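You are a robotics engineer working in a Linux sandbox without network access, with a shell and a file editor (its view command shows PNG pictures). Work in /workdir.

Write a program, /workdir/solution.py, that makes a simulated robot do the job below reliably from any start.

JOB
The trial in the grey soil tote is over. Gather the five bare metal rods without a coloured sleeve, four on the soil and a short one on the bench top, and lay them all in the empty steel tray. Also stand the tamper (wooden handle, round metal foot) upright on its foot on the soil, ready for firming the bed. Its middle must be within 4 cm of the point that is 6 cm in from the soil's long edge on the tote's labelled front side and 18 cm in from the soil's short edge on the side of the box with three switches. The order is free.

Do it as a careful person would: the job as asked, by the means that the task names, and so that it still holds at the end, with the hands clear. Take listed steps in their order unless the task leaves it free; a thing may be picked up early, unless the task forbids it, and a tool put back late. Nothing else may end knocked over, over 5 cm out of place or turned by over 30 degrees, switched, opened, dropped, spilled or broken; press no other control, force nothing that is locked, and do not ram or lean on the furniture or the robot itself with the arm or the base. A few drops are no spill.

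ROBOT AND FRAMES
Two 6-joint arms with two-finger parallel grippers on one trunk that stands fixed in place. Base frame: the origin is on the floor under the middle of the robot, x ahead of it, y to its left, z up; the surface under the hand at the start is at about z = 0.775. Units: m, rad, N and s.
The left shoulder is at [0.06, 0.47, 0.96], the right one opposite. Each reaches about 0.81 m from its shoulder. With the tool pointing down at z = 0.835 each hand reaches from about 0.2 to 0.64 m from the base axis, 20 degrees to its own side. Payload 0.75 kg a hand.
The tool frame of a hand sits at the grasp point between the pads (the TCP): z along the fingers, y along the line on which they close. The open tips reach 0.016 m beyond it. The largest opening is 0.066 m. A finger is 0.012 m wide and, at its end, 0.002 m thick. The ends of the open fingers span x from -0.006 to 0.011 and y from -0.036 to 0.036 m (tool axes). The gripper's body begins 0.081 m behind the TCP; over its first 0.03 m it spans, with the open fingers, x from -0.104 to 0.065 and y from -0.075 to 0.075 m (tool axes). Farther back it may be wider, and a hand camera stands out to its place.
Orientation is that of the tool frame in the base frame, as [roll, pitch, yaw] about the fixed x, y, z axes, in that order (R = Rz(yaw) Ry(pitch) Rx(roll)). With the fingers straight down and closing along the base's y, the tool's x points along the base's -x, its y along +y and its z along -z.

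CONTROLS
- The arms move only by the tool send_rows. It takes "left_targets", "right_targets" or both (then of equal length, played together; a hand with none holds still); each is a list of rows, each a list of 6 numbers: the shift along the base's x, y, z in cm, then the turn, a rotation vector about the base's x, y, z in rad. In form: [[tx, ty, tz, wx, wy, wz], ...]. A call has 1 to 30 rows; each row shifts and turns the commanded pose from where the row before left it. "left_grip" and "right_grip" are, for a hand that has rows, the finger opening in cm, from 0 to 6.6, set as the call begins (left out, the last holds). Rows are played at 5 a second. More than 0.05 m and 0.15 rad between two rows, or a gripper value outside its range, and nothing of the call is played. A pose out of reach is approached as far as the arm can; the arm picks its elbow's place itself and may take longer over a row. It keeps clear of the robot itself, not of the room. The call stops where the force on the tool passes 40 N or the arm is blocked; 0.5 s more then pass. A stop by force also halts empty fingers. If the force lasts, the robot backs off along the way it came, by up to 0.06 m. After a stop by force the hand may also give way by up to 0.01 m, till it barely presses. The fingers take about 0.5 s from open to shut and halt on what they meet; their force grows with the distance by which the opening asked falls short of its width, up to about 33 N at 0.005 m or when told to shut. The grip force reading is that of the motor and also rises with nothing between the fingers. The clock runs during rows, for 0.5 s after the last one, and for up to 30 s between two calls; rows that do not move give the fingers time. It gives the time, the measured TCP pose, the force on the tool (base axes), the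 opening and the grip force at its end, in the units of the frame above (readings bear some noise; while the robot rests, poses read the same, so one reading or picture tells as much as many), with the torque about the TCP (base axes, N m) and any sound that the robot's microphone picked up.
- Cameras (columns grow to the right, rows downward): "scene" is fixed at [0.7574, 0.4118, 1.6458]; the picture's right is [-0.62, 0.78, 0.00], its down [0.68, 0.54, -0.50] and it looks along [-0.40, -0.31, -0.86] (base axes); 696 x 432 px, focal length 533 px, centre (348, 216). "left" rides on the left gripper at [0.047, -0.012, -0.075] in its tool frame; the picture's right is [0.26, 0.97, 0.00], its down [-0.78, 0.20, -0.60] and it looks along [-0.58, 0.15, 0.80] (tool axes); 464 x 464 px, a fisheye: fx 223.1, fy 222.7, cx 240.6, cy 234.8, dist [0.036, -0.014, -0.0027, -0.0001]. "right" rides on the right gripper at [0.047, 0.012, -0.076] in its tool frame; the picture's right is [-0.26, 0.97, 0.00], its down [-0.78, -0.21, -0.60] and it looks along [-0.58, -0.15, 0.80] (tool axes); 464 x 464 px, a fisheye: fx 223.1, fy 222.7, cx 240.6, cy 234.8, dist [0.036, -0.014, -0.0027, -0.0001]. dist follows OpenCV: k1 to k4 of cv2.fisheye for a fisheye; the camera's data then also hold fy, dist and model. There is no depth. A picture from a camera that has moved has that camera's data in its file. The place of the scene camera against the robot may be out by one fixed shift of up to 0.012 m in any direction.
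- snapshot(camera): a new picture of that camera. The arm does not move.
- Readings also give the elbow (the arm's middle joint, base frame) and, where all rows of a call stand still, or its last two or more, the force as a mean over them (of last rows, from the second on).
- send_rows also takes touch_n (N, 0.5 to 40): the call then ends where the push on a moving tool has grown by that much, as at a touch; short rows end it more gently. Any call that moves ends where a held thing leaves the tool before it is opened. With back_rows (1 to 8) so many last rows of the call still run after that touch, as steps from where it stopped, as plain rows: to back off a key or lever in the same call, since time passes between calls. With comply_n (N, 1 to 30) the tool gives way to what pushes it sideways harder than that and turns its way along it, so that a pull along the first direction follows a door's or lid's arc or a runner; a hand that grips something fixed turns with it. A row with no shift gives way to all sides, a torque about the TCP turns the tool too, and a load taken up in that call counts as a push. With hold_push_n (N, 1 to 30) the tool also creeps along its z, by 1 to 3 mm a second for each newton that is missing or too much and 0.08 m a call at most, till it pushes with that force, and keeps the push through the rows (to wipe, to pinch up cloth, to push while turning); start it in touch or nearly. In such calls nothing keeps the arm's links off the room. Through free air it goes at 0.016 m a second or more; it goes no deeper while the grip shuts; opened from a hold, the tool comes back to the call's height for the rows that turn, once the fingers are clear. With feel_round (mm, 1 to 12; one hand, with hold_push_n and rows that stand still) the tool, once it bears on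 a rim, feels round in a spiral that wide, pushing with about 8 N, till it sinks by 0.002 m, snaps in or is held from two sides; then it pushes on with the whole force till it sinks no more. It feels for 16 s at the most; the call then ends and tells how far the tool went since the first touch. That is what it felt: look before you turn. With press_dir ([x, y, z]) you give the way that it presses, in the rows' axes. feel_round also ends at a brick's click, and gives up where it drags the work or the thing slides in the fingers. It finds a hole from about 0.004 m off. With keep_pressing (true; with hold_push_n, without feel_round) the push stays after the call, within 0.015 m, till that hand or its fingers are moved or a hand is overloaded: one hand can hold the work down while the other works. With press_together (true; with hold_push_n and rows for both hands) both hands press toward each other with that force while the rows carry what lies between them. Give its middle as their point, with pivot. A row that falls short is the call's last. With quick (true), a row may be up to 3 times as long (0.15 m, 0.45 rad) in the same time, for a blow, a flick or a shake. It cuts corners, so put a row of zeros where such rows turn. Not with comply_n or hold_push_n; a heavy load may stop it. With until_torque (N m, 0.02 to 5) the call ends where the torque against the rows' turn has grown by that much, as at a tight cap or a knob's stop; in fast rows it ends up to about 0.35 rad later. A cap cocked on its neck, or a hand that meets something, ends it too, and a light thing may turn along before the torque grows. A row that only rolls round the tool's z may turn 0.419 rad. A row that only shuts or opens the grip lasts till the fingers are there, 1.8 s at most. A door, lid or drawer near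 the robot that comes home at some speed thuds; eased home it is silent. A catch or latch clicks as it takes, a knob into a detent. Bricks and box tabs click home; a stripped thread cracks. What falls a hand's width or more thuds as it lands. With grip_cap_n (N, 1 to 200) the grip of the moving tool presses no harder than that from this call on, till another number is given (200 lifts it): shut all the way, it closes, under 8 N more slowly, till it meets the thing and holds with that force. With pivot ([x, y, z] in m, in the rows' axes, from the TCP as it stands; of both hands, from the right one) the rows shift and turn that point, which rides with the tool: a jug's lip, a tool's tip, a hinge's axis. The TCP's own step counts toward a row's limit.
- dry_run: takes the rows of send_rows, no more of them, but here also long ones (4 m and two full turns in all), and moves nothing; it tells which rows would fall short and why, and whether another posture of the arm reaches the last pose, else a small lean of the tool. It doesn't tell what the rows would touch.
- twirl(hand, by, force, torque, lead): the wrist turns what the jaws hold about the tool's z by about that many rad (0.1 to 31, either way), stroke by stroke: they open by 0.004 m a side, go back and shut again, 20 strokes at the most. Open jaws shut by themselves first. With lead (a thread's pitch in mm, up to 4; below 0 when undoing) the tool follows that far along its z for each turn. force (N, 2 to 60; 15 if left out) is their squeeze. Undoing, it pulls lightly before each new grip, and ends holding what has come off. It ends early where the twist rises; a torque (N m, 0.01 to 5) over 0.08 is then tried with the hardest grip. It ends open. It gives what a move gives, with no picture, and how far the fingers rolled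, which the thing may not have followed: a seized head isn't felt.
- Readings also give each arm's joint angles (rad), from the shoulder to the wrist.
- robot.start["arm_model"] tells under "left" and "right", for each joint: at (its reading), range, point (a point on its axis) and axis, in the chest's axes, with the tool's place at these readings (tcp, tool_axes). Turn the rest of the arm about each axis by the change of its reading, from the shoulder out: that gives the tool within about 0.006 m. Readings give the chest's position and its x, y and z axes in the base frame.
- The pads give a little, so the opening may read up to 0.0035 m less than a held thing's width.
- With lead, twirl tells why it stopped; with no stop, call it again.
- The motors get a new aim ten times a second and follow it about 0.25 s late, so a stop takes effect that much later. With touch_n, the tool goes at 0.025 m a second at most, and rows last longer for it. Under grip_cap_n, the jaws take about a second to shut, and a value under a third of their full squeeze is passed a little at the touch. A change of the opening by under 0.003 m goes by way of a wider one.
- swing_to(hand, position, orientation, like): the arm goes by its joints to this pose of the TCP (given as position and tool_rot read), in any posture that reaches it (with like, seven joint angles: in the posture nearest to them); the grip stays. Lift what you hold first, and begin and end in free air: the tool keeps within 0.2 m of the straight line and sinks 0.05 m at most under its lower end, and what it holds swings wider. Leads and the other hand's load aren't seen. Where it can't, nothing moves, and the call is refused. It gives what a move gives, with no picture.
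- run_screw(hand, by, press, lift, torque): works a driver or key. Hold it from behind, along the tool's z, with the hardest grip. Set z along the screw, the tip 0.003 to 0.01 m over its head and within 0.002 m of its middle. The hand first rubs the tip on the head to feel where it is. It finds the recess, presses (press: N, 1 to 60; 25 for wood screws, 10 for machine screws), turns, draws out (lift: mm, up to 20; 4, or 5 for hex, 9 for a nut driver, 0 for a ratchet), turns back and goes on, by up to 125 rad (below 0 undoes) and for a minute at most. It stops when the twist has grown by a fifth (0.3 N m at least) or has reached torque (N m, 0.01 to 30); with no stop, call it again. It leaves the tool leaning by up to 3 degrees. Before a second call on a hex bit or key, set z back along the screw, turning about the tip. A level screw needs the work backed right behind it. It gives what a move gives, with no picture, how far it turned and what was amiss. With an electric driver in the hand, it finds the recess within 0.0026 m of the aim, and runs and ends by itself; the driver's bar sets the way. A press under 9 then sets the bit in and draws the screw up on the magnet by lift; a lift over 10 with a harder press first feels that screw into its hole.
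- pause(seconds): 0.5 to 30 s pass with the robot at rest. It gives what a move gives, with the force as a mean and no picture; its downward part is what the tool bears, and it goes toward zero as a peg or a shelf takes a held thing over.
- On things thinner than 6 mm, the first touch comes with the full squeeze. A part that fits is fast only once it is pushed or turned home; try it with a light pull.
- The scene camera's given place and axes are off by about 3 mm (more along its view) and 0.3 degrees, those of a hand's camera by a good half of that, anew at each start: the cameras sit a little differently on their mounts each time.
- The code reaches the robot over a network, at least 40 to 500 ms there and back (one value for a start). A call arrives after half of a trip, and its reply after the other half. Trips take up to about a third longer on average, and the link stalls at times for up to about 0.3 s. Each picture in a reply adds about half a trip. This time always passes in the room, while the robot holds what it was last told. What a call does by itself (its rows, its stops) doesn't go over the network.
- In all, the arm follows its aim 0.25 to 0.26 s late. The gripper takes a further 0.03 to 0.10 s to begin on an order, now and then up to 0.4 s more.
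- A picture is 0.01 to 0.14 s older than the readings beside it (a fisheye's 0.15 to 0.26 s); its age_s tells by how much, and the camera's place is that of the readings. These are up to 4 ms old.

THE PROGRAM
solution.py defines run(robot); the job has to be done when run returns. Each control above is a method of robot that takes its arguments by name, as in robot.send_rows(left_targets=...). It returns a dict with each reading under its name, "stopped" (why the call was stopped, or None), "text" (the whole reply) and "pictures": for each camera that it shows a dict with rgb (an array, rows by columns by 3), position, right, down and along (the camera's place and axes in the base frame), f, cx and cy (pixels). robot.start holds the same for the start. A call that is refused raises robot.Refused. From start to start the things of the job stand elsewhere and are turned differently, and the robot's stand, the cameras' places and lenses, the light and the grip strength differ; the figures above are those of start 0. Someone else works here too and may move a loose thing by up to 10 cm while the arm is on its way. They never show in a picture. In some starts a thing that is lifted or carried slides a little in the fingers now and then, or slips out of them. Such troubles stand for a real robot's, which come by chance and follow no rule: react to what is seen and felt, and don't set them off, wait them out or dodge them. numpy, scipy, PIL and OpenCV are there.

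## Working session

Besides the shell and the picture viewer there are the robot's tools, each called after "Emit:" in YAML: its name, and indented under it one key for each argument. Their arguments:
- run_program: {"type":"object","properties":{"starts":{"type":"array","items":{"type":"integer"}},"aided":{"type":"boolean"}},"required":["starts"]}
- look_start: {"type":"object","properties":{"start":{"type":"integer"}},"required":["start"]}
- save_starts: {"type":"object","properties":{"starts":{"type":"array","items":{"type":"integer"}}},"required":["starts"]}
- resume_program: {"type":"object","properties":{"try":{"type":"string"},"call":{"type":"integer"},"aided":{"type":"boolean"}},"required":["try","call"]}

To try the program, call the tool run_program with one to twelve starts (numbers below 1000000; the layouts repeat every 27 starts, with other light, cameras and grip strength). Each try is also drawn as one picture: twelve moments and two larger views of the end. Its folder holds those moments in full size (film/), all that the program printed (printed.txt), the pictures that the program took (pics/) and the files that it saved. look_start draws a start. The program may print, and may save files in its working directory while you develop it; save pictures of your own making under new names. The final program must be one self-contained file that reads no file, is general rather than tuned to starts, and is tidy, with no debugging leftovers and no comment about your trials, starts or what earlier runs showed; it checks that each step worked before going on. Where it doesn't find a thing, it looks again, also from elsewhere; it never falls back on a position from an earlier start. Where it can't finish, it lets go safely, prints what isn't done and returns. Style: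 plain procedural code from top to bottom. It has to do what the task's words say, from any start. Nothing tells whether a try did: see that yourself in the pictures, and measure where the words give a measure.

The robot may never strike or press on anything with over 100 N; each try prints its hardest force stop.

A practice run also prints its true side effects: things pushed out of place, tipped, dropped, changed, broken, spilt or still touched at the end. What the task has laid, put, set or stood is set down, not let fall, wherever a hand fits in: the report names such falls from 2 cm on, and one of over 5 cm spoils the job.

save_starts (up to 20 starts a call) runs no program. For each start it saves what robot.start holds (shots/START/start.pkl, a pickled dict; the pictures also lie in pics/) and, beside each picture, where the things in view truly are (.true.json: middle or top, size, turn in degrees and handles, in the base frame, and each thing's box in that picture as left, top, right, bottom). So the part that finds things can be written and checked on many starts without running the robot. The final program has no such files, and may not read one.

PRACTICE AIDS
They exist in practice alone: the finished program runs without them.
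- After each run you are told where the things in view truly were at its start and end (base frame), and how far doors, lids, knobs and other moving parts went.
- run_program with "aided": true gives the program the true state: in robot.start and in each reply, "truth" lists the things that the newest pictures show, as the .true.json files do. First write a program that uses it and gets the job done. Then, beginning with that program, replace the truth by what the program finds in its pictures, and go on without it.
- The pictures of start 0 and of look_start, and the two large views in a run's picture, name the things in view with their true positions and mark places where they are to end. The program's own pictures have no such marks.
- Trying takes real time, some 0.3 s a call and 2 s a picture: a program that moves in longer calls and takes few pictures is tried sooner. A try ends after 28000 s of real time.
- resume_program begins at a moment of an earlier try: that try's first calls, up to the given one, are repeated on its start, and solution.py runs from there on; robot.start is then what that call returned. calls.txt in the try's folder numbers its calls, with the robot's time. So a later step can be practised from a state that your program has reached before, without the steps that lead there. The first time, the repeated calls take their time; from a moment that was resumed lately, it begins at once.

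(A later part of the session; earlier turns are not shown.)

```bash
cd /workdir && cat src/e_register.py src/f_arm.py
```

```text
# ---------------------------------------------------------------- where the hand truly is

def grain(view, tote):
    """The fine texture of the brown ground in a top view (zero elsewhere), and where that ground is."""
    ground = (view['brown'] > 0.5) & view['lit'] & (clear_of_tote(view, tote) > 0.004)
    ground = cv2.morphologyEx(ground.astype(np.uint8), cv2.MORPH_CLOSE, np.ones((3, 3)))
    ground = cv2.erode(ground, np.ones((3, 3))).astype(np.float32)
    layers = np.dstack([view['log'].mean(-1), 2 * (view['log'][..., 1] - view['log'][..., 2])]) * ground[..., None]
    fine, coarse = [blurred(view, layers, size) / (blurred(view, ground, size)[..., None] + 1e-4)
                    for size in (0.0015, 0.008)]
    return np.clip(fine - coarse, -0.2, 0.2) * ground[..., None], ground


def shifted(picture, change):
    """The picture with its camera shifted by change[:3] and turned by change[3:]."""
    turn = Rotation.from_rotvec(change[3:]).as_matrix()
    return dict(picture, position=picture['position'] + change[:3], axes=picture['axes'] @ turn.T,
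                hand_axes=turn @ picture['hand_axes'])


def match_ground(picture, scene, tote, reach):
    """Patches of ground in both pictures: their directions in the hand camera, their places and their likeness."""
    sights, places, likeness = [], [], []
    step, size = 0.0015, 14
    slack = int(np.ceil(reach / step))
    for z in (BENCH, SOIL_GRAIN):
        half = min(0.3, 1.7 * (picture['position'][2] - z) + 0.03)
        view = top_view(picture, picture['position'][:2], (half, half), z, step)
        mine, my_ground = grain(view, tote)
        theirs, their_ground = grain(top_view(scene, picture['position'][:2], (half, half), z, step), tote)
        theirs = np.pad(theirs, ((slack, slack), (slack, slack), (0, 0)))
        for row in range(size, len(mine) - size, size):
            for column in range(size, len(mine) - size, size):
                patch = np.s_[row - size:row + size + 1, column - size:column + size + 1]
                if my_ground[patch].mean() < 0.45 or their_ground[patch].mean() < 0.35:
                    continue
                window = theirs[row - size:row + size + 1 + 2 * slack, column - size:column + size + 1 + 2 * slack]
                fits = cv2.matchTemplate(window, mine[patch], cv2.TM_CCORR_NORMED)
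                i, j = np.unravel_index(np.argmax(fits), fits.shape)
                if fits[i, j] < 0.3 or min(i, j) == 0 or max(i, j) == 2 * slack:
                    continue
                fraction = [(a - c) / (2 * (a - 2 * b + c) - 1e-9) for a, b, c in (fits[i - 1:i + 2, j], fits[i, j - 1:j + 2])]
                point = view['points'][row, column]
                sights.append(picture['axes'] @ (point - picture['position']))
                places.append(point + step * np.array([i - slack + fraction[0], j - slack + fraction[1], 0]))
                likeness.append(fits[i, j])
    return np.array(sights), np.array(places), np.array(likeness)


def register(picture, scene, tote, doubt):
    """Correct a hand camera's place by the ground's texture as the scene camera sees it.  None if too little matches."""
    change = np.zeros(6)
    for reach, scales in ((doubt, (0.015, 0.007, 0.003)), (0.007, (0.003, 0.002))):
        sights, places, likeness = match_ground(shifted(picture, change), scene, tote, reach)
        DEV['reg'] = len(places)  # DEV
        if len(places) < 10:
            return None

        def misses(trial):
            camera = shifted(picture, trial)
            rays = sights @ camera['axes']
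            depth = (places[:, 2] - camera['position'][2]) / rays[:, 2]
            return (camera['position'] + rays * depth[:, None] - places)[:, :2]

        for scale in np.repeat(scales, 3):
            weights = likeness / (1 + (np.linalg.norm(misses(change), axis=1) / scale) ** 2)
            change = least_squares(lambda trial: np.r_[(misses(trial) * weights[:, None]).ravel() / 0.002,
                                                       trial[:3] / (doubt / 4), trial[3:] / doubt], change).x
    agreeing = np.linalg.norm(misses(change), axis=1) < 0.003
    DEV['reg'] = (int(agreeing.sum()), len(agreeing))  # DEV
    return shifted(picture, change) if agreeing.sum() >= 10 and agreeing.mean() > 0.5 else None


# ---------------------------------------------------------------- the arms

def tool_axes(poses):
    return Rotation.from_euler('ZXY', poses[..., 3:] * [1, 1, -1]).as_matrix() * [-1, 1, -1]


def bearing(arm, points):
    offset = points[..., :2] - SHOULDER[arm['side']][:2]
    return np.arctan2(offset[..., 1], offset[..., 0])


def within_turn(arm, points, yaw):
    """The same yaw, counted the way that the wrist can turn to it."""
    return bearing(arm, points) + wrap(yaw - bearing(arm, points))


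def posture(arm, poses):
    """For true poses: the distance from shoulder to wrist, and the wrist's three joint angles."""
    axes = tool_axes(poses)
    wrist = poses[..., :3] - HAND_LENGTH * axes[..., 2] - arm['wrist_offset']
    to_wrist = wrist - SHOULDER[arm['side']]
    reach = np.linalg.norm(to_wrist, axis=-1)
    at_wrist = np.arccos(np.clip((reach ** 2 + FOREARM ** 2 - UPPER_ARM ** 2) / (2 * reach * FOREARM), -1, 1))
    dip = at_wrist - np.arcsin(to_wrist[..., 2] / reach)
    forearm = Rotation.from_euler('yz', np.stack([dip, bearing(arm, wrist)], -1)).as_matrix()
    hand = np.swapaxes(forearm, -1, -2) @ axes
    return (reach, np.arctan2(hand[..., 1, 2], -hand[..., 2, 2]), np.arccos(np.clip(hand[..., 0, 2], -1, 1)),
            np.arctan2(hand[..., 0, 1], -hand[..., 0, 0]))


def strain(arm, poses):
    """How awkward poses are for the arm: 0 when easy, over 1 when not to be relied on."""
    reach, swivel, bend, spin = posture(arm, poses)
    limits = [(reach - EASY_REACH) / (FULL_REACH - EASY_REACH), (0.325 - reach) / 0.06, (np.abs(swivel) - 1.6) / 0.6,
              (0.55 - bend) / 0.25, (bend - 1.95) / 0.15, (np.abs(spin) - 2.6) / 0.3]
    return np.clip(np.maximum.reduce(limits), 0, None)


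def take_readings(arm, reply):
    """Note a reply's readings, and the hand's true pose by the shift and the wrist's slack that were last seen."""
    side = arm['side']
    position = np.array(reply[side + '_position'], float)
    read_axes = Rotation.from_euler('xyz', reply[side + '_tool_rot']).as_matrix()
    forearm = unit(position - HAND_LENGTH * read_axes[:, 2] - reply[side + '_elbow'])
    hinges = np.c_[forearm, unit(np.cross(forearm, read_axes[:, 2])), read_axes[:, 2]]
    axes = Rotation.from_rotvec(hinges @ arm['slack']).as_matrix() @ read_axes
    yaw, roll, pitch = Rotation.from_matrix(axes * [-1, 1, -1]).as_euler('ZXY') * [1, 1, -1]
    arm.update(read_position=position, read_axes=read_axes, hinges=hinges,
               pose=np.r_[position + arm['offset'], within_turn(arm, position, yaw), roll, pitch],
               wrist_offset=arm['offset'] - HAND_LENGTH * (axes - read_axes)[:, 2],
               gap=reply[side + '_finger_gap'], bearing_force=reply[side + '_contact_force'][2])


def between(start, goal, shares):
    """Poses on the way from one pose to another.  The hand's lean changes evenly in the room, whatever its yaw does."""
    poses = start + shares[:, None] * (goal - start)
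    ends = tool_axes(np.array([start, goal]))[..., 2]
    pointing = ends[0] + shares[:, None] * (ends[1] - ends[0])
    poses[:, 4] = np.arctan2((pointing[:, :2] * across(poses[:, 3])).sum(-1), -pointing[:, 2])
    poses[:, 5] = np.arcsin((unit(pointing)[:, :2] * heading(poses[:, 3])).sum(-1))
    return poses


def steps_of(poses):
    """The shifts and turns from each pose to the next."""
    axes = tool_axes(poses)
    return np.diff(poses[:, :3], axis=0), Rotation.from_matrix(axes[1:] @ np.swapaxes(axes[:-1], 1, 2)).as_rotvec()


def rows_through(poses, pace):
    """Rows that lead through these poses at about pace metres a row, easing in and out."""
    path = np.vstack([poses[:1]] + [between(a, b, np.linspace(0.05, 1, 20)) for a, b in zip(poses, poses[1:])])
    shifts, turns = [np.linalg.norm(steps, axis=1) for steps in steps_of(path)]
    effort = np.r_[0, np.cumsum(np.maximum(shifts / pace, turns / min(0.12, 5 * pace)) + 1e-9)]
    share = np.linspace(0, 1, int(effort[-1]) + 2)
    moments = effort[-1] * (0.7 * share + 0.15 * (1 - np.cos(np.pi * share)))
    shifts, turns = steps_of(np.array([np.interp(moments, effort, column) for column in path.T]).T)
    return np.c_[100 * shifts, turns].tolist()


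def play(robot, arm, rows, grip=None, **options):
    """Send rows.  Tells whether they all ran, with the load still in the hand."""
    if grip is not None:
        options[arm['side'] + '_grip'] = 100 * float(np.clip(grip, 0, WIDE_OPEN))
    if dev_drop(robot, arm, rows, options): return False  # DEV
    for first in range(0, len(rows), 30):
        try:
            reply = robot.send_rows(**{arm['side'] + '_targets': rows[first:first + 30]}, **options)
        except robot.Refused as refusal:
            print('A move was refused:', refusal)
            return False
        take_readings(arm, reply)
        dev_move(arm, reply, rows, options)  # DEV
        if arm['load'] and (arm['gap'] < 0.006 or 'left the tool' in str(reply['stopped'])):
            print('The load slipped out of the fingers.')
            arm.update(load=[], slipped=True)
            return False
        if reply['stopped']:
            return False
    return True


def glide(robot, arm, goals, pace=0.03, grip=None):
    """Move from where the hand is through these poses.  Tells whether it ran to the end."""
    return play(robot, arm, rows_through(np.array([arm['pose'], *goals]), pace) + [STILL], grip)


def set_fingers(robot, arm, gap):
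    """Open or shut the fingers.  A stop by force halts them and takes the strain off the arm, so they get a second go."""
    return any(play(robot, arm, [STILL] * 2, gap) for _ in range(2))


def settle(robot, arm, goal, level, height, grip=None):
    """Move to a pose and make up for what the soft joints leave undone.  Tells whether the hand got there."""
    stops = 0
    for _ in range(5):
        miss = goal - arm['pose']
        if (np.linalg.norm(miss[:2]) < level and abs(miss[2]) < height and np.abs(miss[3:]).max() < 0.03 + 4 * level
                and (grip is None or abs(arm['gap'] - grip) < 0.003)):
            return True
        stops += not glide(robot, arm, [goal], 0.018, grip)
        if stops > 1 or arm['slipped']:
            return False
    miss = goal - arm['pose']
    return np.linalg.norm(miss[:2]) < level + 0.004 and abs(miss[2]) < height + 0.01


def travel(robot, arm, world, goal, grip=None, may_lean=1.0):
    """Go over everything to a pose in free air, making sure of the height first.  Tells whether the hand got there."""
    pace = 0.025 if arm['load'] else 0.035
    for _ in range(3):
        way = plan_way(arm, world, goal, may_lean)
        done, going = 0, True
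        for stop in (0, np.argmax(way[:, 2] > way[:, 2].max() - 0.01)):
            if going and stop >= done and way[stop, 2] > arm['pose'][2] + 0.01:
                going = glide(robot, arm, way[done:stop + 1], pace) and settle(robot, arm, way[stop], 0.02, 0.015)
                done = stop + 1
        if going and glide(robot, arm, [*way[done:], goal], pace, grip) and settle(robot, arm, goal, 0.012, 0.015):
            return True
        if arm['slipped']:
            break
    return False


def sink(robot, arm, goal):
    """Go down to a pose, or till the fingertips bear on something.  Gives how far above the pose the hand stays."""
    for _ in range(3):
        before = arm['pose'][2]
        ran = glide(robot, arm, [goal], 0.01)
        if not ran or arm['pose'][2] < goal[2] + 0.004 or arm['bearing_force'] > 9 or before - arm['pose'][2] < 0.002:
            break
    return arm['pose'][2] - goal[2]


def touch_down(robot, arm, z):
    """Let the hand sink gently till it bears on something, at about height z if nothing is in the way."""
    for _ in range(3):
        before = arm['pose'][2]
        count = int(np.clip((before - z) / 0.003, 0, 20)) + 6
        if not play(robot, arm, [STILL] * count, hold_push_n=6, press_dir=[0, 0, -1]):
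            return False
        if arm['pose'][2] < z + 0.002 or before - arm['pose'][2] < 0.002:
            break
    return True


def hand_picture(robot, arm, world):
    """Look through the hand's camera and learn from the picture where the hand truly is."""
    reply = robot.pause(seconds=PICTURE_AGE)
    take_readings(arm, reply)
    picture = prepared(robot.snapshot(camera=arm['side'])['pictures'][arm['side']], arm['cast'])
    eye, hand_axes = (picture['position'] - arm['read_position']) @ arm['read_axes'], tool_axes(arm['pose'])
    picture.update(position=arm['pose'][:3] + hand_axes @ eye, axes=picture['axes'] @ arm['read_axes'] @ hand_axes.T,
                   hand_axes=hand_axes, eye_in_hand=eye, gap=arm['gap'], located=False)
    for centre, radius in arm['load']:
        pixel = project(picture, arm['pose'][:3] + hand_axes @ centre)
        size = 1.15 * picture['f'] * np.arcsin(min((radius + 0.003) / np.linalg.norm(centre - eye), 1))
        cv2.circle(picture['lit'], tuple(int(value) for value in pixel), int(size), 0, -1)
    found = register(picture, world['scene'], world['tote'], 0.025 if arm['located'] else 0.06)
    if found is not None:
        picture = dict(found, located=True)
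        turn = Rotation.from_matrix(picture['hand_axes'] @ arm['read_axes'].T).as_rotvec()
        arm.update(offset=picture['position'] - picture['hand_axes'] @ eye - arm['read_position'],
                   slack=np.linalg.solve(arm['hinges'], turn), located=True)
        take_readings(arm, reply)
    dev_look(arm, picture, world, found is not None)  # DEV
    return picture
```

```bash
cd /workdir && cat src/g_plan.py src/x_dev.py
```

```text
# ---------------------------------------------------------------- choosing poses

def wires(corners, ends):
    """Points on the edges of a prism in tool axes: corners (x, z), and for each corner its two ends in y."""
    faces = [np.c_[np.array(corners)[:, 0], np.broadcast_to(y, len(corners)), np.array(corners)[:, 1]] for y in ends]
    pairs = [pair for face in faces for pair in zip(face, np.roll(face, 1, axis=0))] + list(zip(*faces))
    return np.vstack([np.linspace(a, b, 1 + int(np.linalg.norm(b - a) / 0.008), endpoint=False) for a, b in pairs])


def finger_points(gap):
    thickness = np.interp(np.array(FINGER)[:, 1], [-0.064, 0.016], [0.038, 0.003])
    return np.vstack([wires(FINGER, (side * gap / 2, side * (gap / 2 + thickness))) for side in (-1, 1)])


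def body_points():
    return np.vstack([wires(corners, (-half, half)) for corners, half in HAND_PARTS])


def placed(poses, points):
    return poses[:, None, :3] + points @ np.swapaxes(tool_axes(poses), 1, 2)


def beside_or_over(level, height):
    """Distance from a column, given the level distance from its side and the height over its top."""
    return np.hypot(np.maximum(level, 0), np.maximum(height, 0)) + np.minimum(np.maximum(level, height), 0)


def room_at(points, world):
    """Least distance of each set of points from the tote's walls, the tray's rim, the tamper and the robot's body."""
    z = points[..., 2]
    wall = np.maximum(outside(points, world['tote'], TOTE_RIM), -outside(points, world['tote'], TOTE_MOUTH))
    rim = np.abs(outside(points, world['tray'], TRAY_RIM) + 0.003) - 0.003
    room = np.minimum.reduce([beside_or_over(wall, z - RIM), beside_or_over(rim, z - TRAY_TOP),
                              beside_or_over(points[..., 0] - PLINTH_FRONT, z - PLINTH_TOP)])
    if world['tamper'] is not None:
        for centre, radius in tamper_balls(world['tamper'])[::2]:
            level = np.linalg.norm(points[..., :2] - centre[:2], axis=-1)
            room = np.minimum(room, beside_or_over(level - radius, z - centre[2] - radius - 0.008))
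    return room.min(-1)


def ground_under(points, world):
    in_tote = outside(points, world['tote'], TOTE_MOUTH) < 0
    return np.where(in_tote, SOIL, np.where(outside(points, world['tray'], TRAY_RIM) < 0, TRAY_FLOOR, BENCH))


def crowding(poses, world, gap):
    """How tight the room is for the hand at these poses: 0 when free, over 1 when it may touch something."""
    body, fingers = placed(poses, body_points()), placed(poses, finger_points(gap))
    body_room = np.minimum(room_at(body, world), (body[..., 2] - ground_under(body, world)).min(-1) - 0.006)
    return np.clip(np.maximum((0.02 - body_room) / 0.016, 1 - room_at(fingers, world) / 0.012), 0, None)


def grid(*axes):
    return [values.ravel() for values in np.meshgrid(*axes, indexing='ij')]


def penalty(level):
    """Cost of a strain or a crowding: slight while well under 1, forbidding beyond."""
    return np.clip(level, 0, None) ** 2 + FORBIDDEN * (level > 1)


def cheapest(poses, costs, world, gap):
    """The best of the poses and its cost.  Their crowding is worked out for the promising ones only."""
    order = np.argsort(costs)
    best, best_cost = order[0], np.inf
    for first in range(0, len(order), 200):
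        chosen = order[first:first + 200]
        if costs[chosen[0]] >= min(best_cost, FORBIDDEN):
            break
        totals = costs[chosen] + penalty(crowding(poses[chosen], world, gap))
        if totals.min() < best_cost:
            best, best_cost = chosen[np.argmin(totals)], totals.min()
    return poses[best], best_cost


def above(poses, height):
    return poses + [0, 0, height, 0, 0, 0]


def drawn_back(pose, height):
    """The pose this much higher from which the open fingers come down without sweeping along the line they close on."""
    closing = tool_axes(pose)[:, 1]
    way = UP - closing[2] * closing
    return pose + np.r_[height * way / way[2], 0, 0, 0]


def reach_cost(arm, poses, lift):
    return penalty(np.maximum(strain(arm, poses), strain(arm, above(poses, lift))))


def raised(arm, pose, z, may_lean):
    """The pose above this one at height z, leaning as much more as the arm needs to get there."""
    roll, pitch = grid(np.linspace(-0.45, 0.45, 19) * may_lean, np.linspace(-0.4, 0.4, 17) * may_lean)
    poses = np.r_[pose[:2], z, pose[3:]] + np.c_[np.zeros((len(roll), 4)), roll, pitch]
    return poses[np.argmin(strain(arm, poses) ** 2 + roll ** 2 + 1.5 * pitch ** 2)]


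def poses_at_rod(arm, spots, ground, yaw, roll, pitch):
    """Poses with the pads round a rod's axis at these spots and the lowest fingertip on the ground."""
    poses = np.c_[spots, np.zeros(len(spots)), within_turn(arm, spots, yaw), roll, pitch]
    poses[:, :2] -= (tool_axes(poses) @ PAD)[:, :2]
    tips = np.array([[x, y, z] for x, z in FINGER if z > 0 for y in (-0.012, 0.012)])
    poses[:, 2] = ground - placed(poses, tips)[..., 2].min(-1)
    return poses


def rod_lines(middles, yaw, length):
    return middles[:, None] + np.linspace(-0.5, 0.5, 9)[:, None] * length * heading(yaw)[:, None]


def spacing(lines, rods):
    """Least level distance of each set of points from the axes of these rods."""
    return np.min([rod_distance(lines, rod).min(-1) for rod in rods] + [np.ones(len(lines))], axis=0)


def misses_near(world, side, spot):
    """The grasps with which a hand has failed at this spot."""
    return [grasp for hand, place, grasp in world['misses'] if hand == side and np.linalg.norm(place[:2] - spot[:2]) < 0.025]


def tried_cost(arm, world, spot, poses):
    """The cost of poses for being like those that have failed at this spot."""
    return sum(2 * np.exp(-(((poses[:, 3:] - grasp[3:]) / 0.15) ** 2).sum(1)) for grasp in misses_near(world, arm['side'], spot))


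def neighbours(world, rod):
    return [other for other in world['loose'] + world['laid'] if not same_rod(other, rod)]


def plan_rod_grasp(arm, world, rod, opening, near=None):
    """The pose in which to grip a rod, near its middle and clear of its head, and the cost of that pose."""
    flip, shift, roll, lean = grid([0, 1], np.linspace(-0.012, 0.036, 13), np.linspace(-0.45, 0.45, 11),
                                   np.linspace(-0.9, 0.9, 37))
    spots = rod['place'][:2] + shift[:, None] * heading(rod['place'][2])
    poses = poses_at_rod(arm, spots, rod['ground'], rod['place'][2] + np.pi * flip, roll, np.where(flip, -lean, lean))
    clear_of_head = 0.06 - rod['length'] / 2 + 0.016 * np.tan(np.clip(lean, 0, None))
    tips = spots[:, None] + np.array([[-0.5], [0.5]]) * opening * across(rod['place'][2])
    costs = (1.5 * reach_cost(arm, poses, 0.06) + lean ** 2 + 5 * roll ** 2 + (shift / 0.03) ** 2
             + (np.maximum(clear_of_head - shift, 0) / 0.008) ** 2 + 0.03 * (poses[:, 3] - bearing(arm, spots)) ** 2
             + 2 * np.clip((0.014 - spacing(tips, neighbours(world, rod))) / 0.008, 0, 1.2) ** 2
             + tried_cost(arm, world, rod['place'], poses))
    if near is not None:
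        costs += 3 * (np.abs(poses[:, 3] - near[3]) > 1)
    return cheapest(poses, costs, world, opening)


def bench_spots(world):
    """Free spots on the bench in front of the tote, and the cost of leaving a thing there for the left hand."""
    back, aside = grid(np.arange(0.1, 0.28, 0.03), np.arange(-0.27, 0.31, 0.03))
    spots = to_world(np.c_[-TOTE_RIM[0] - back, aside], world['tote'])
    room = np.minimum.reduce([outside(spots, world['tray'], TRAY_RIM), to_local(spots, world['edge'])[:, 0],
                              spacing(spots[:, None], world['loose'])])
    for centre, radius in tamper_balls(world['tamper']) if world['tamper'] else []:
        room = np.minimum(room, np.linalg.norm(spots - centre[:2], axis=1) - radius - 0.02)
    far = np.linalg.norm(spots - SHOULDER['left'][:2], axis=1)
    costs = DETOUR + np.clip((far - 0.52) / 0.07, 0, None) ** 2 + np.clip((0.11 - room) / 0.04, 0, None) ** 2
    return spots[room > 0.065], costs[room > 0.065]


def tray_spots(world, length):
    """Middles and yaws with which a rod fits into the tray, and their costs.  The tray fills from its near end."""
    tray = world['tray']
    quarter, along, aside = grid(range(4), np.linspace(-0.108, 0.108, 55), np.linspace(-0.06, 0.06, 9))
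    middles, yaw = to_world(np.c_[along, aside], tray), tray[2] + quarter * np.pi / 2
    lines = rod_lines(middles, yaw, length)
    fill = np.sign(heading(tray[2]) @ [0.5, -1])
    costs = (penalty((0.026 + outside(lines, tray, TRAY_BASE).max(-1)) / 0.018)
             + 3 * np.clip((0.048 - spacing(lines, world['laid'] + world['loose'])) / 0.026, 0, 1.2) ** 2
             + 4 * (0.11 + fill * along)
             + np.where(quarter % 2, (aside / 0.03) ** 2 + 0.5 * (wrap(along, 0.048) / 0.024) ** 2, 2))
    return [values[costs < FORBIDDEN] for values in (middles, yaw, costs)]


def plan_lay(arm, world, held):
    """The pose in which to lay the held rod into the tray or, failing that, on the bench, and the cost of that pose."""
    spots, detour = bench_spots(world)
    spot, quarter = grid(np.arange(len(spots)), range(4))
    plans, regrip = [], DETOUR * (arm['side'] == 'left')
    for ground, (middles, yaw, fit) in ((TRAY_FLOOR, tray_spots(world, held['length'])),
                                        (BENCH, (spots[spot], quarter * np.pi / 2 - 0.8, detour[spot] + regrip))):
        if len(middles) and not any(cost < DETOUR + regrip for _, cost in plans):
            k, roll, ease = grid(np.arange(len(middles)), np.linspace(-0.3, 0.3, 5), [0, 0.1, 0.2, 0.3])
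            poses = poses_at_rod(arm, middles[k] + held['shift'] * heading(yaw[k]), ground, yaw[k], roll,
                                 held['pitch'] - np.sign(held['pitch']) * ease)
            costs = (fit[k] + reach_cost(arm, poses, 0.1) + 3 * roll ** 2 + 8 * ease ** 2
                     + 0.08 * (poses[:, 3] - bearing(arm, poses)) ** 2)
            plans.append(cheapest(poses, costs, world, ROD_OPENING + 0.006))
    return min(plans, key=lambda plan: plan[1])


def tamper_goal(world):
    return np.r_[to_world(TAMPER_GOAL, world['tote']), SOIL]


def plan_standing(arm, world, foot, pitch):
    """The pose in which to stand the held tamper at its goal or, failing that, on the bench, and the cost of that pose.

    foot is the place of its foot in tool axes, pitch the hand's pitch with which it hangs upright.
    """
    spots, detour = bench_spots(world)
    feet, fit = np.vstack([tamper_goal(world), np.c_[spots, np.full(len(spots), BENCH)]]), np.r_[0, detour]
    k, turn, ease = grid(np.arange(len(feet)), np.linspace(-2.7, 2.7, 37), [0, 0.12, 0.24])
    poses = np.c_[feet[k], bearing(arm, feet[k]) + turn, 0 * turn, pitch - np.sign(pitch) * ease]
    poses[:, :3] += FOOT_RADIUS * np.sin(ease)[:, None] * UP - tool_axes(poses) @ foot
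    return cheapest(poses, fit[k] + reach_cost(arm, poses, 0.08) + 0.2 * turn ** 2 + 30 * ease ** 2, world, WIDE_OPEN)


def plan_handle_grasp(arm, world):
    """The pose in which to grip the tamper's handle so that it can then be stood up, and the cost of that pose."""
    tamper, rest = world['tamper'], dict(world, tamper=None)
    if tamper['lying']:
        way, height, roll, lean = grid([1, -1], HANDLE_GRIP - np.array([0, 0.017, 0.034]), np.linspace(-0.4, 0.4, 9),
                                       np.linspace(0.2, 1.1, 10))
        yaw = within_turn(arm, tamper['foot'], np.arctan2(way * tamper['axis'][1], way * tamper['axis'][0]))
        pitch, upright, costs = -way * lean, way * (LYING_SLANT - lean), 3 * roll ** 2
    else:
        height, turn, pitch = grid([HANDLE_GRIP], np.linspace(-1.2, 1.2, 17), np.linspace(0.2, 1.2, 11))
        yaw, roll, upright, costs = bearing(arm, tamper['foot']) + turn, 0 * turn, pitch, turn ** 2
    poses = np.c_[tamper['foot'] + height[:, None] * tamper['axis'], yaw, roll, pitch]
    poses[:, :3] -= tool_axes(poses) @ HANDLE_PAD
    poses[:, 2] += np.maximum(tamper['ground'] - placed(poses, finger_points(0.04))[..., 2].min(-1), 0)
    costs = (costs + 1.5 * reach_cost(arm, poses, 0.07) + 0.5 * pitch ** 2 + tried_cost(arm, world, tamper['foot'], poses)
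             + penalty(crowding(poses, rest, HANDLE_OPENING if tamper['lying'] else WIDE_OPEN)))
    for length, angle in set(zip(height[costs < FORBIDDEN], upright[costs < FORBIDDEN])):
        foot = HANDLE_PAD + length * np.array([np.sin(angle), 0, np.cos(angle)])
        costs[(height == length) & (upright == angle)] += plan_standing(arm, rest, foot, angle)[1]
    return poses[np.argmin(costs)], costs.min()


def poses_at_foot(arm, feet, axes, way, pitch):
    """Poses with the pads on the two faces of a lying tamper's foot.  way tells if the tool's y runs up its axis."""
    closing = way[:, None] * axes
    yaw = within_turn(arm, feet, np.arctan2(-closing[:, 0], closing[:, 1]))
    poses = np.c_[feet + FOOT_HEIGHT / 2 * axes, yaw, np.arcsin(closing[:, 2]), pitch]
    poses[:, :3] -= tool_axes(poses) @ FOOT_PAD
    return poses


def plan_turning(arm, world, way):
    """The pose in which to lay the tamper, held by its foot, on the bench, handle toward the left arm.  And its cost."""
    spots, detour = bench_spots(world)
    k, turn, pitch = grid(np.arange(len(spots)), np.linspace(-0.6, 0.6, 5), np.linspace(-0.9, 0.9, 7))
    yaw = bearing(dict(side='left'), spots[k]) + np.pi + turn
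    feet, axes = tamper_places(np.c_[spots[k] + 0.035 * heading(yaw), yaw], BENCH, True)
    poses = poses_at_foot(arm, feet, axes, way + 0 * turn, pitch)
    return cheapest(poses, detour[k] + reach_cost(arm, poses, 0.08) + 2 * turn ** 2 + pitch ** 2, world, HANDLE_OPENING)


def plan_foot_grasp(arm, world):
    """The pose in which to take a lying tamper by its foot, to lay it where its handle can be gripped.  And its cost."""
    tamper, rest = world['tamper'], dict(world, tamper=None)
    way, pitch = grid([1, -1], np.linspace(-1, 1, 21))
    poses = poses_at_foot(arm, *[np.tile(tamper[part], (len(way), 1)) for part in ('foot', 'axis')], way, pitch)
    costs = (3 + 1.5 * reach_cost(arm, poses, 0.07) + pitch ** 2 + tried_cost(arm, world, tamper['foot'], poses)
             + np.where(way > 0, plan_turning(arm, world, 1)[1], plan_turning(arm, world, -1)[1]))
    return cheapest(poses, costs, rest, HANDLE_OPENING)


def plan_tamper_grasp(arm, world):
    plans = [plan_handle_grasp(arm, world)]
    if world['tamper']['lying'] and plans[0][1] > DETOUR:
        plans.append(plan_foot_grasp(arm, world))
    return min(plans, key=lambda plan: plan[1])


def plan_tamper_rest(arm, world, held):
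    """The pose in which to set the held tamper down, and its cost."""
    if held['by_foot']:
        return plan_turning(arm, world, np.sign(held['axis'][1]))
    return plan_standing(arm, world, held['foot'], np.arctan2(-held['axis'][0], -held['axis'][2]))


def plan_way(arm, world, goal, may_lean):
    """Poses along the lowest way to a goal on which the hand and its load pass well over everything."""
    points = np.vstack([body_points()[::3], finger_points(WIDE_OPEN)[::3]]
                       + [centre + radius * np.vstack([np.eye(3), -np.eye(3)]) for centre, radius in arm['load']])
    length = np.linalg.norm((goal - arm['pose'])[:2]) + 0.1 * np.linalg.norm((goal - arm['pose'])[3:])
    shares = np.linspace(0, 1, 2 + int(length / 0.035))
    line = between(arm['pose'], goal, shares)
    slopes = np.maximum(length * (np.abs(shares[:, None] - shares) - shares[1]), 0)
    way = line
    for _ in range(12):
        way = np.array([raised(arm, pose, z, may_lean) for pose, z in zip(line, way[:, 2])])
        hand = placed(way, points)
        room = np.minimum(room_at(hand, world), (hand[..., 2] - ground_under(hand, world)).min(-1) - 0.01)
        if room.min() > HEADROOM - 0.004:
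            break
        wanted = np.where(room < HEADROOM, way[:, 2] + np.minimum(HEADROOM + 0.004 - room, 0.04), 0)
        way[:, 2] = np.maximum(way[:, 2], (wanted - slopes).max(axis=1))
    return way


def view_pose(arm, spot, z, yaws):
    """A pose from which the hand's camera looks down on a spot, as nearly from above it as the arm gets with ease."""
    yaw, back = grid(yaws, np.linspace(0, 0.4, 21))
    spots = spot[:2] + 0.04 * heading(yaw) - back[:, None] * heading(bearing(arm, spot))
    poses = np.c_[spots, 0 * yaw + z, within_turn(arm, spots, yaw), 0 * yaw, 0 * yaw - 0.1]
    return poses[np.argmin(4 * strain(arm, poses) ** 2 + (back / 0.06) ** 2 + 0.3 * np.abs(poses[:, 3]))]


DROPS = dict(tamper=(8, 38), rod=(6, 200))  # DEV
DEV = dict(truth={}, count=0, prefill=True)  # DEV
def log(*words):  # DEV
    with open('log.txt', 'a') as file: print(*words, file=file)  # DEV
def dev_start(robot):  # DEV
    np.set_printoptions(suppress=True, linewidth=250)  # DEV
    if 'left' not in (robot.start.get('pictures') or {}) or 'right' not in robot.start['pictures']:  # DEV
        robot.start['pictures'] = {side: robot.snapshot(camera=side)['pictures'][side] for side in ('left', 'right')}  # DEV
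    dev_truth(robot.start)  # DEV
    rng = np.random.default_rng(int(robot.start['pictures']['left']['rgb'].sum()))  # DEV
    DEV['drop'] = {k: int(rng.integers(*v)) for k, v in DROPS.items()} if robot.start['time'] < 1 else {}  # DEV
    log('drops', DEV['drop'])  # DEV
def dev_truth(reply):  # DEV
    for t in reply.get('truth') or []:  # DEV
        if 'centre' in t and 'yaw' in t and 'tilt' in t and 'sleeved' not in t['name']:  # DEV
            now = np.r_[np.array(t['centre']) * 1000, t['yaw'], t['tilt']]  # DEV
            if t['name'] not in DEV['truth'] or np.abs(now - DEV['truth'][t['name']]).max() > 2.5:  # DEV
                DEV['truth'][t['name']] = now  # DEV
                log('          TRUE', t['name'], now)  # DEV
def dev_rod(r):  # DEV
    return '(%.0f %.0f %.0f L%.0f w%.0f s%.2f %s g%.3f)' % (r['place'][0] * 1000, r['place'][1] * 1000, np.degrees(wrap(r['place'][2])), r['length'] * 1000, r.get('width', 0) * 1000, r.get('strength', 0), ''.join('yn'[not e] for e in r.get('ends_seen', [])), r.get('ground', 0))  # DEV
def dev_tamper(t):  # DEV
    return None if t is None else '(%s %s)' % (np.round(t['foot'] * 1000), np.round(t['axis'], 2))  # DEV
def dev_move(arm, reply, rows, options):  # DEV
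    p = arm['pose']  # DEV
    log('  %5.1f %s n%d' % (reply['time'], arm['side'][0], len(rows)), np.round(p[:3] * 1000).astype(int), np.round(np.degrees(p[3:])).astype(int), 'L%.3f' % posture(arm, p)[0], 'F', np.round(reply[arm['side'] + '_contact_force']).astype(int), 'g%.1f' % (arm['gap'] * 1000), 'HP' if 'hold_push_n' in options else '', ('STOP ' + reply['stopped'][11:70]) if reply['stopped'] else '', [l for l in reply['text'].split('\n') if l and not l.startswith(('left', 'right', 'time', 'chest', 'stop'))] or '')  # DEV
    dev_truth(reply)  # DEV
def dev_look(arm, picture, world, ok):  # DEV
    import pickle  # DEV
    DEV['count'] += 1  # DEV
    log('      look%d' % DEV['count'], 'off', np.round(arm['offset'] * 1000, 1), 'slack', np.round(np.degrees(arm['slack']), 1), DEV.get('reg'), '' if ok else 'NOT LOCATED')  # DEV
    keep = {k: v for k, v in picture.items() if k not in ('redness', 'brown', 'wood', 'log', 'lit')}  # DEV
    pickle.dump(dict(picture=keep, lit=picture['lit'] > 0.5, cast=arm['cast'], load=arm['load'], pose=arm['pose'], ok=ok, truth=dict(DEV['truth']), world={k: v for k, v in world.items() if k != 'scene'}), open('look%02d.pkl' % DEV['count'], 'wb'))  # DEV
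def dev_drop(robot, arm, rows, options):  # DEV
    if not arm['load'] or 'hold_push_n' in options: return False  # DEV
    kind = 'tamper' if len(arm['load']) > 12 else 'rod'  # DEV
    if DEV['drop'].get(kind) is None: return False  # DEV
    if DEV['drop'][kind] >= len(rows):  # DEV
        DEV['drop'][kind] -= len(rows); return False  # DEV
    n = DEV['drop'].pop(kind)  # DEV
    if n: play(robot, arm, rows[:n])  # DEV
    log('DROP', kind)  # DEV
    arm.update(load=[], slipped=True)  # DEV
    play(robot, arm, rows[n:n + 2], 0.066)  # DEV
    return True  # DEV
def dev_resume(robot, world):  # DEV
    if robot.start['time'] > 1 and DEV.get('prefill'):  # DEV
        scene = scene_picture(robot)  # DEV
        see_tray(world, scene)  # DEV
        world['laid'] = [dict(rod, seen=True) for rod in find_laid_rods(scene, world)]  # DEV
        world['laid'] += [dict(place=NOWHERE.copy(), length=0.1, seen=True)] * 0  # DEV
```

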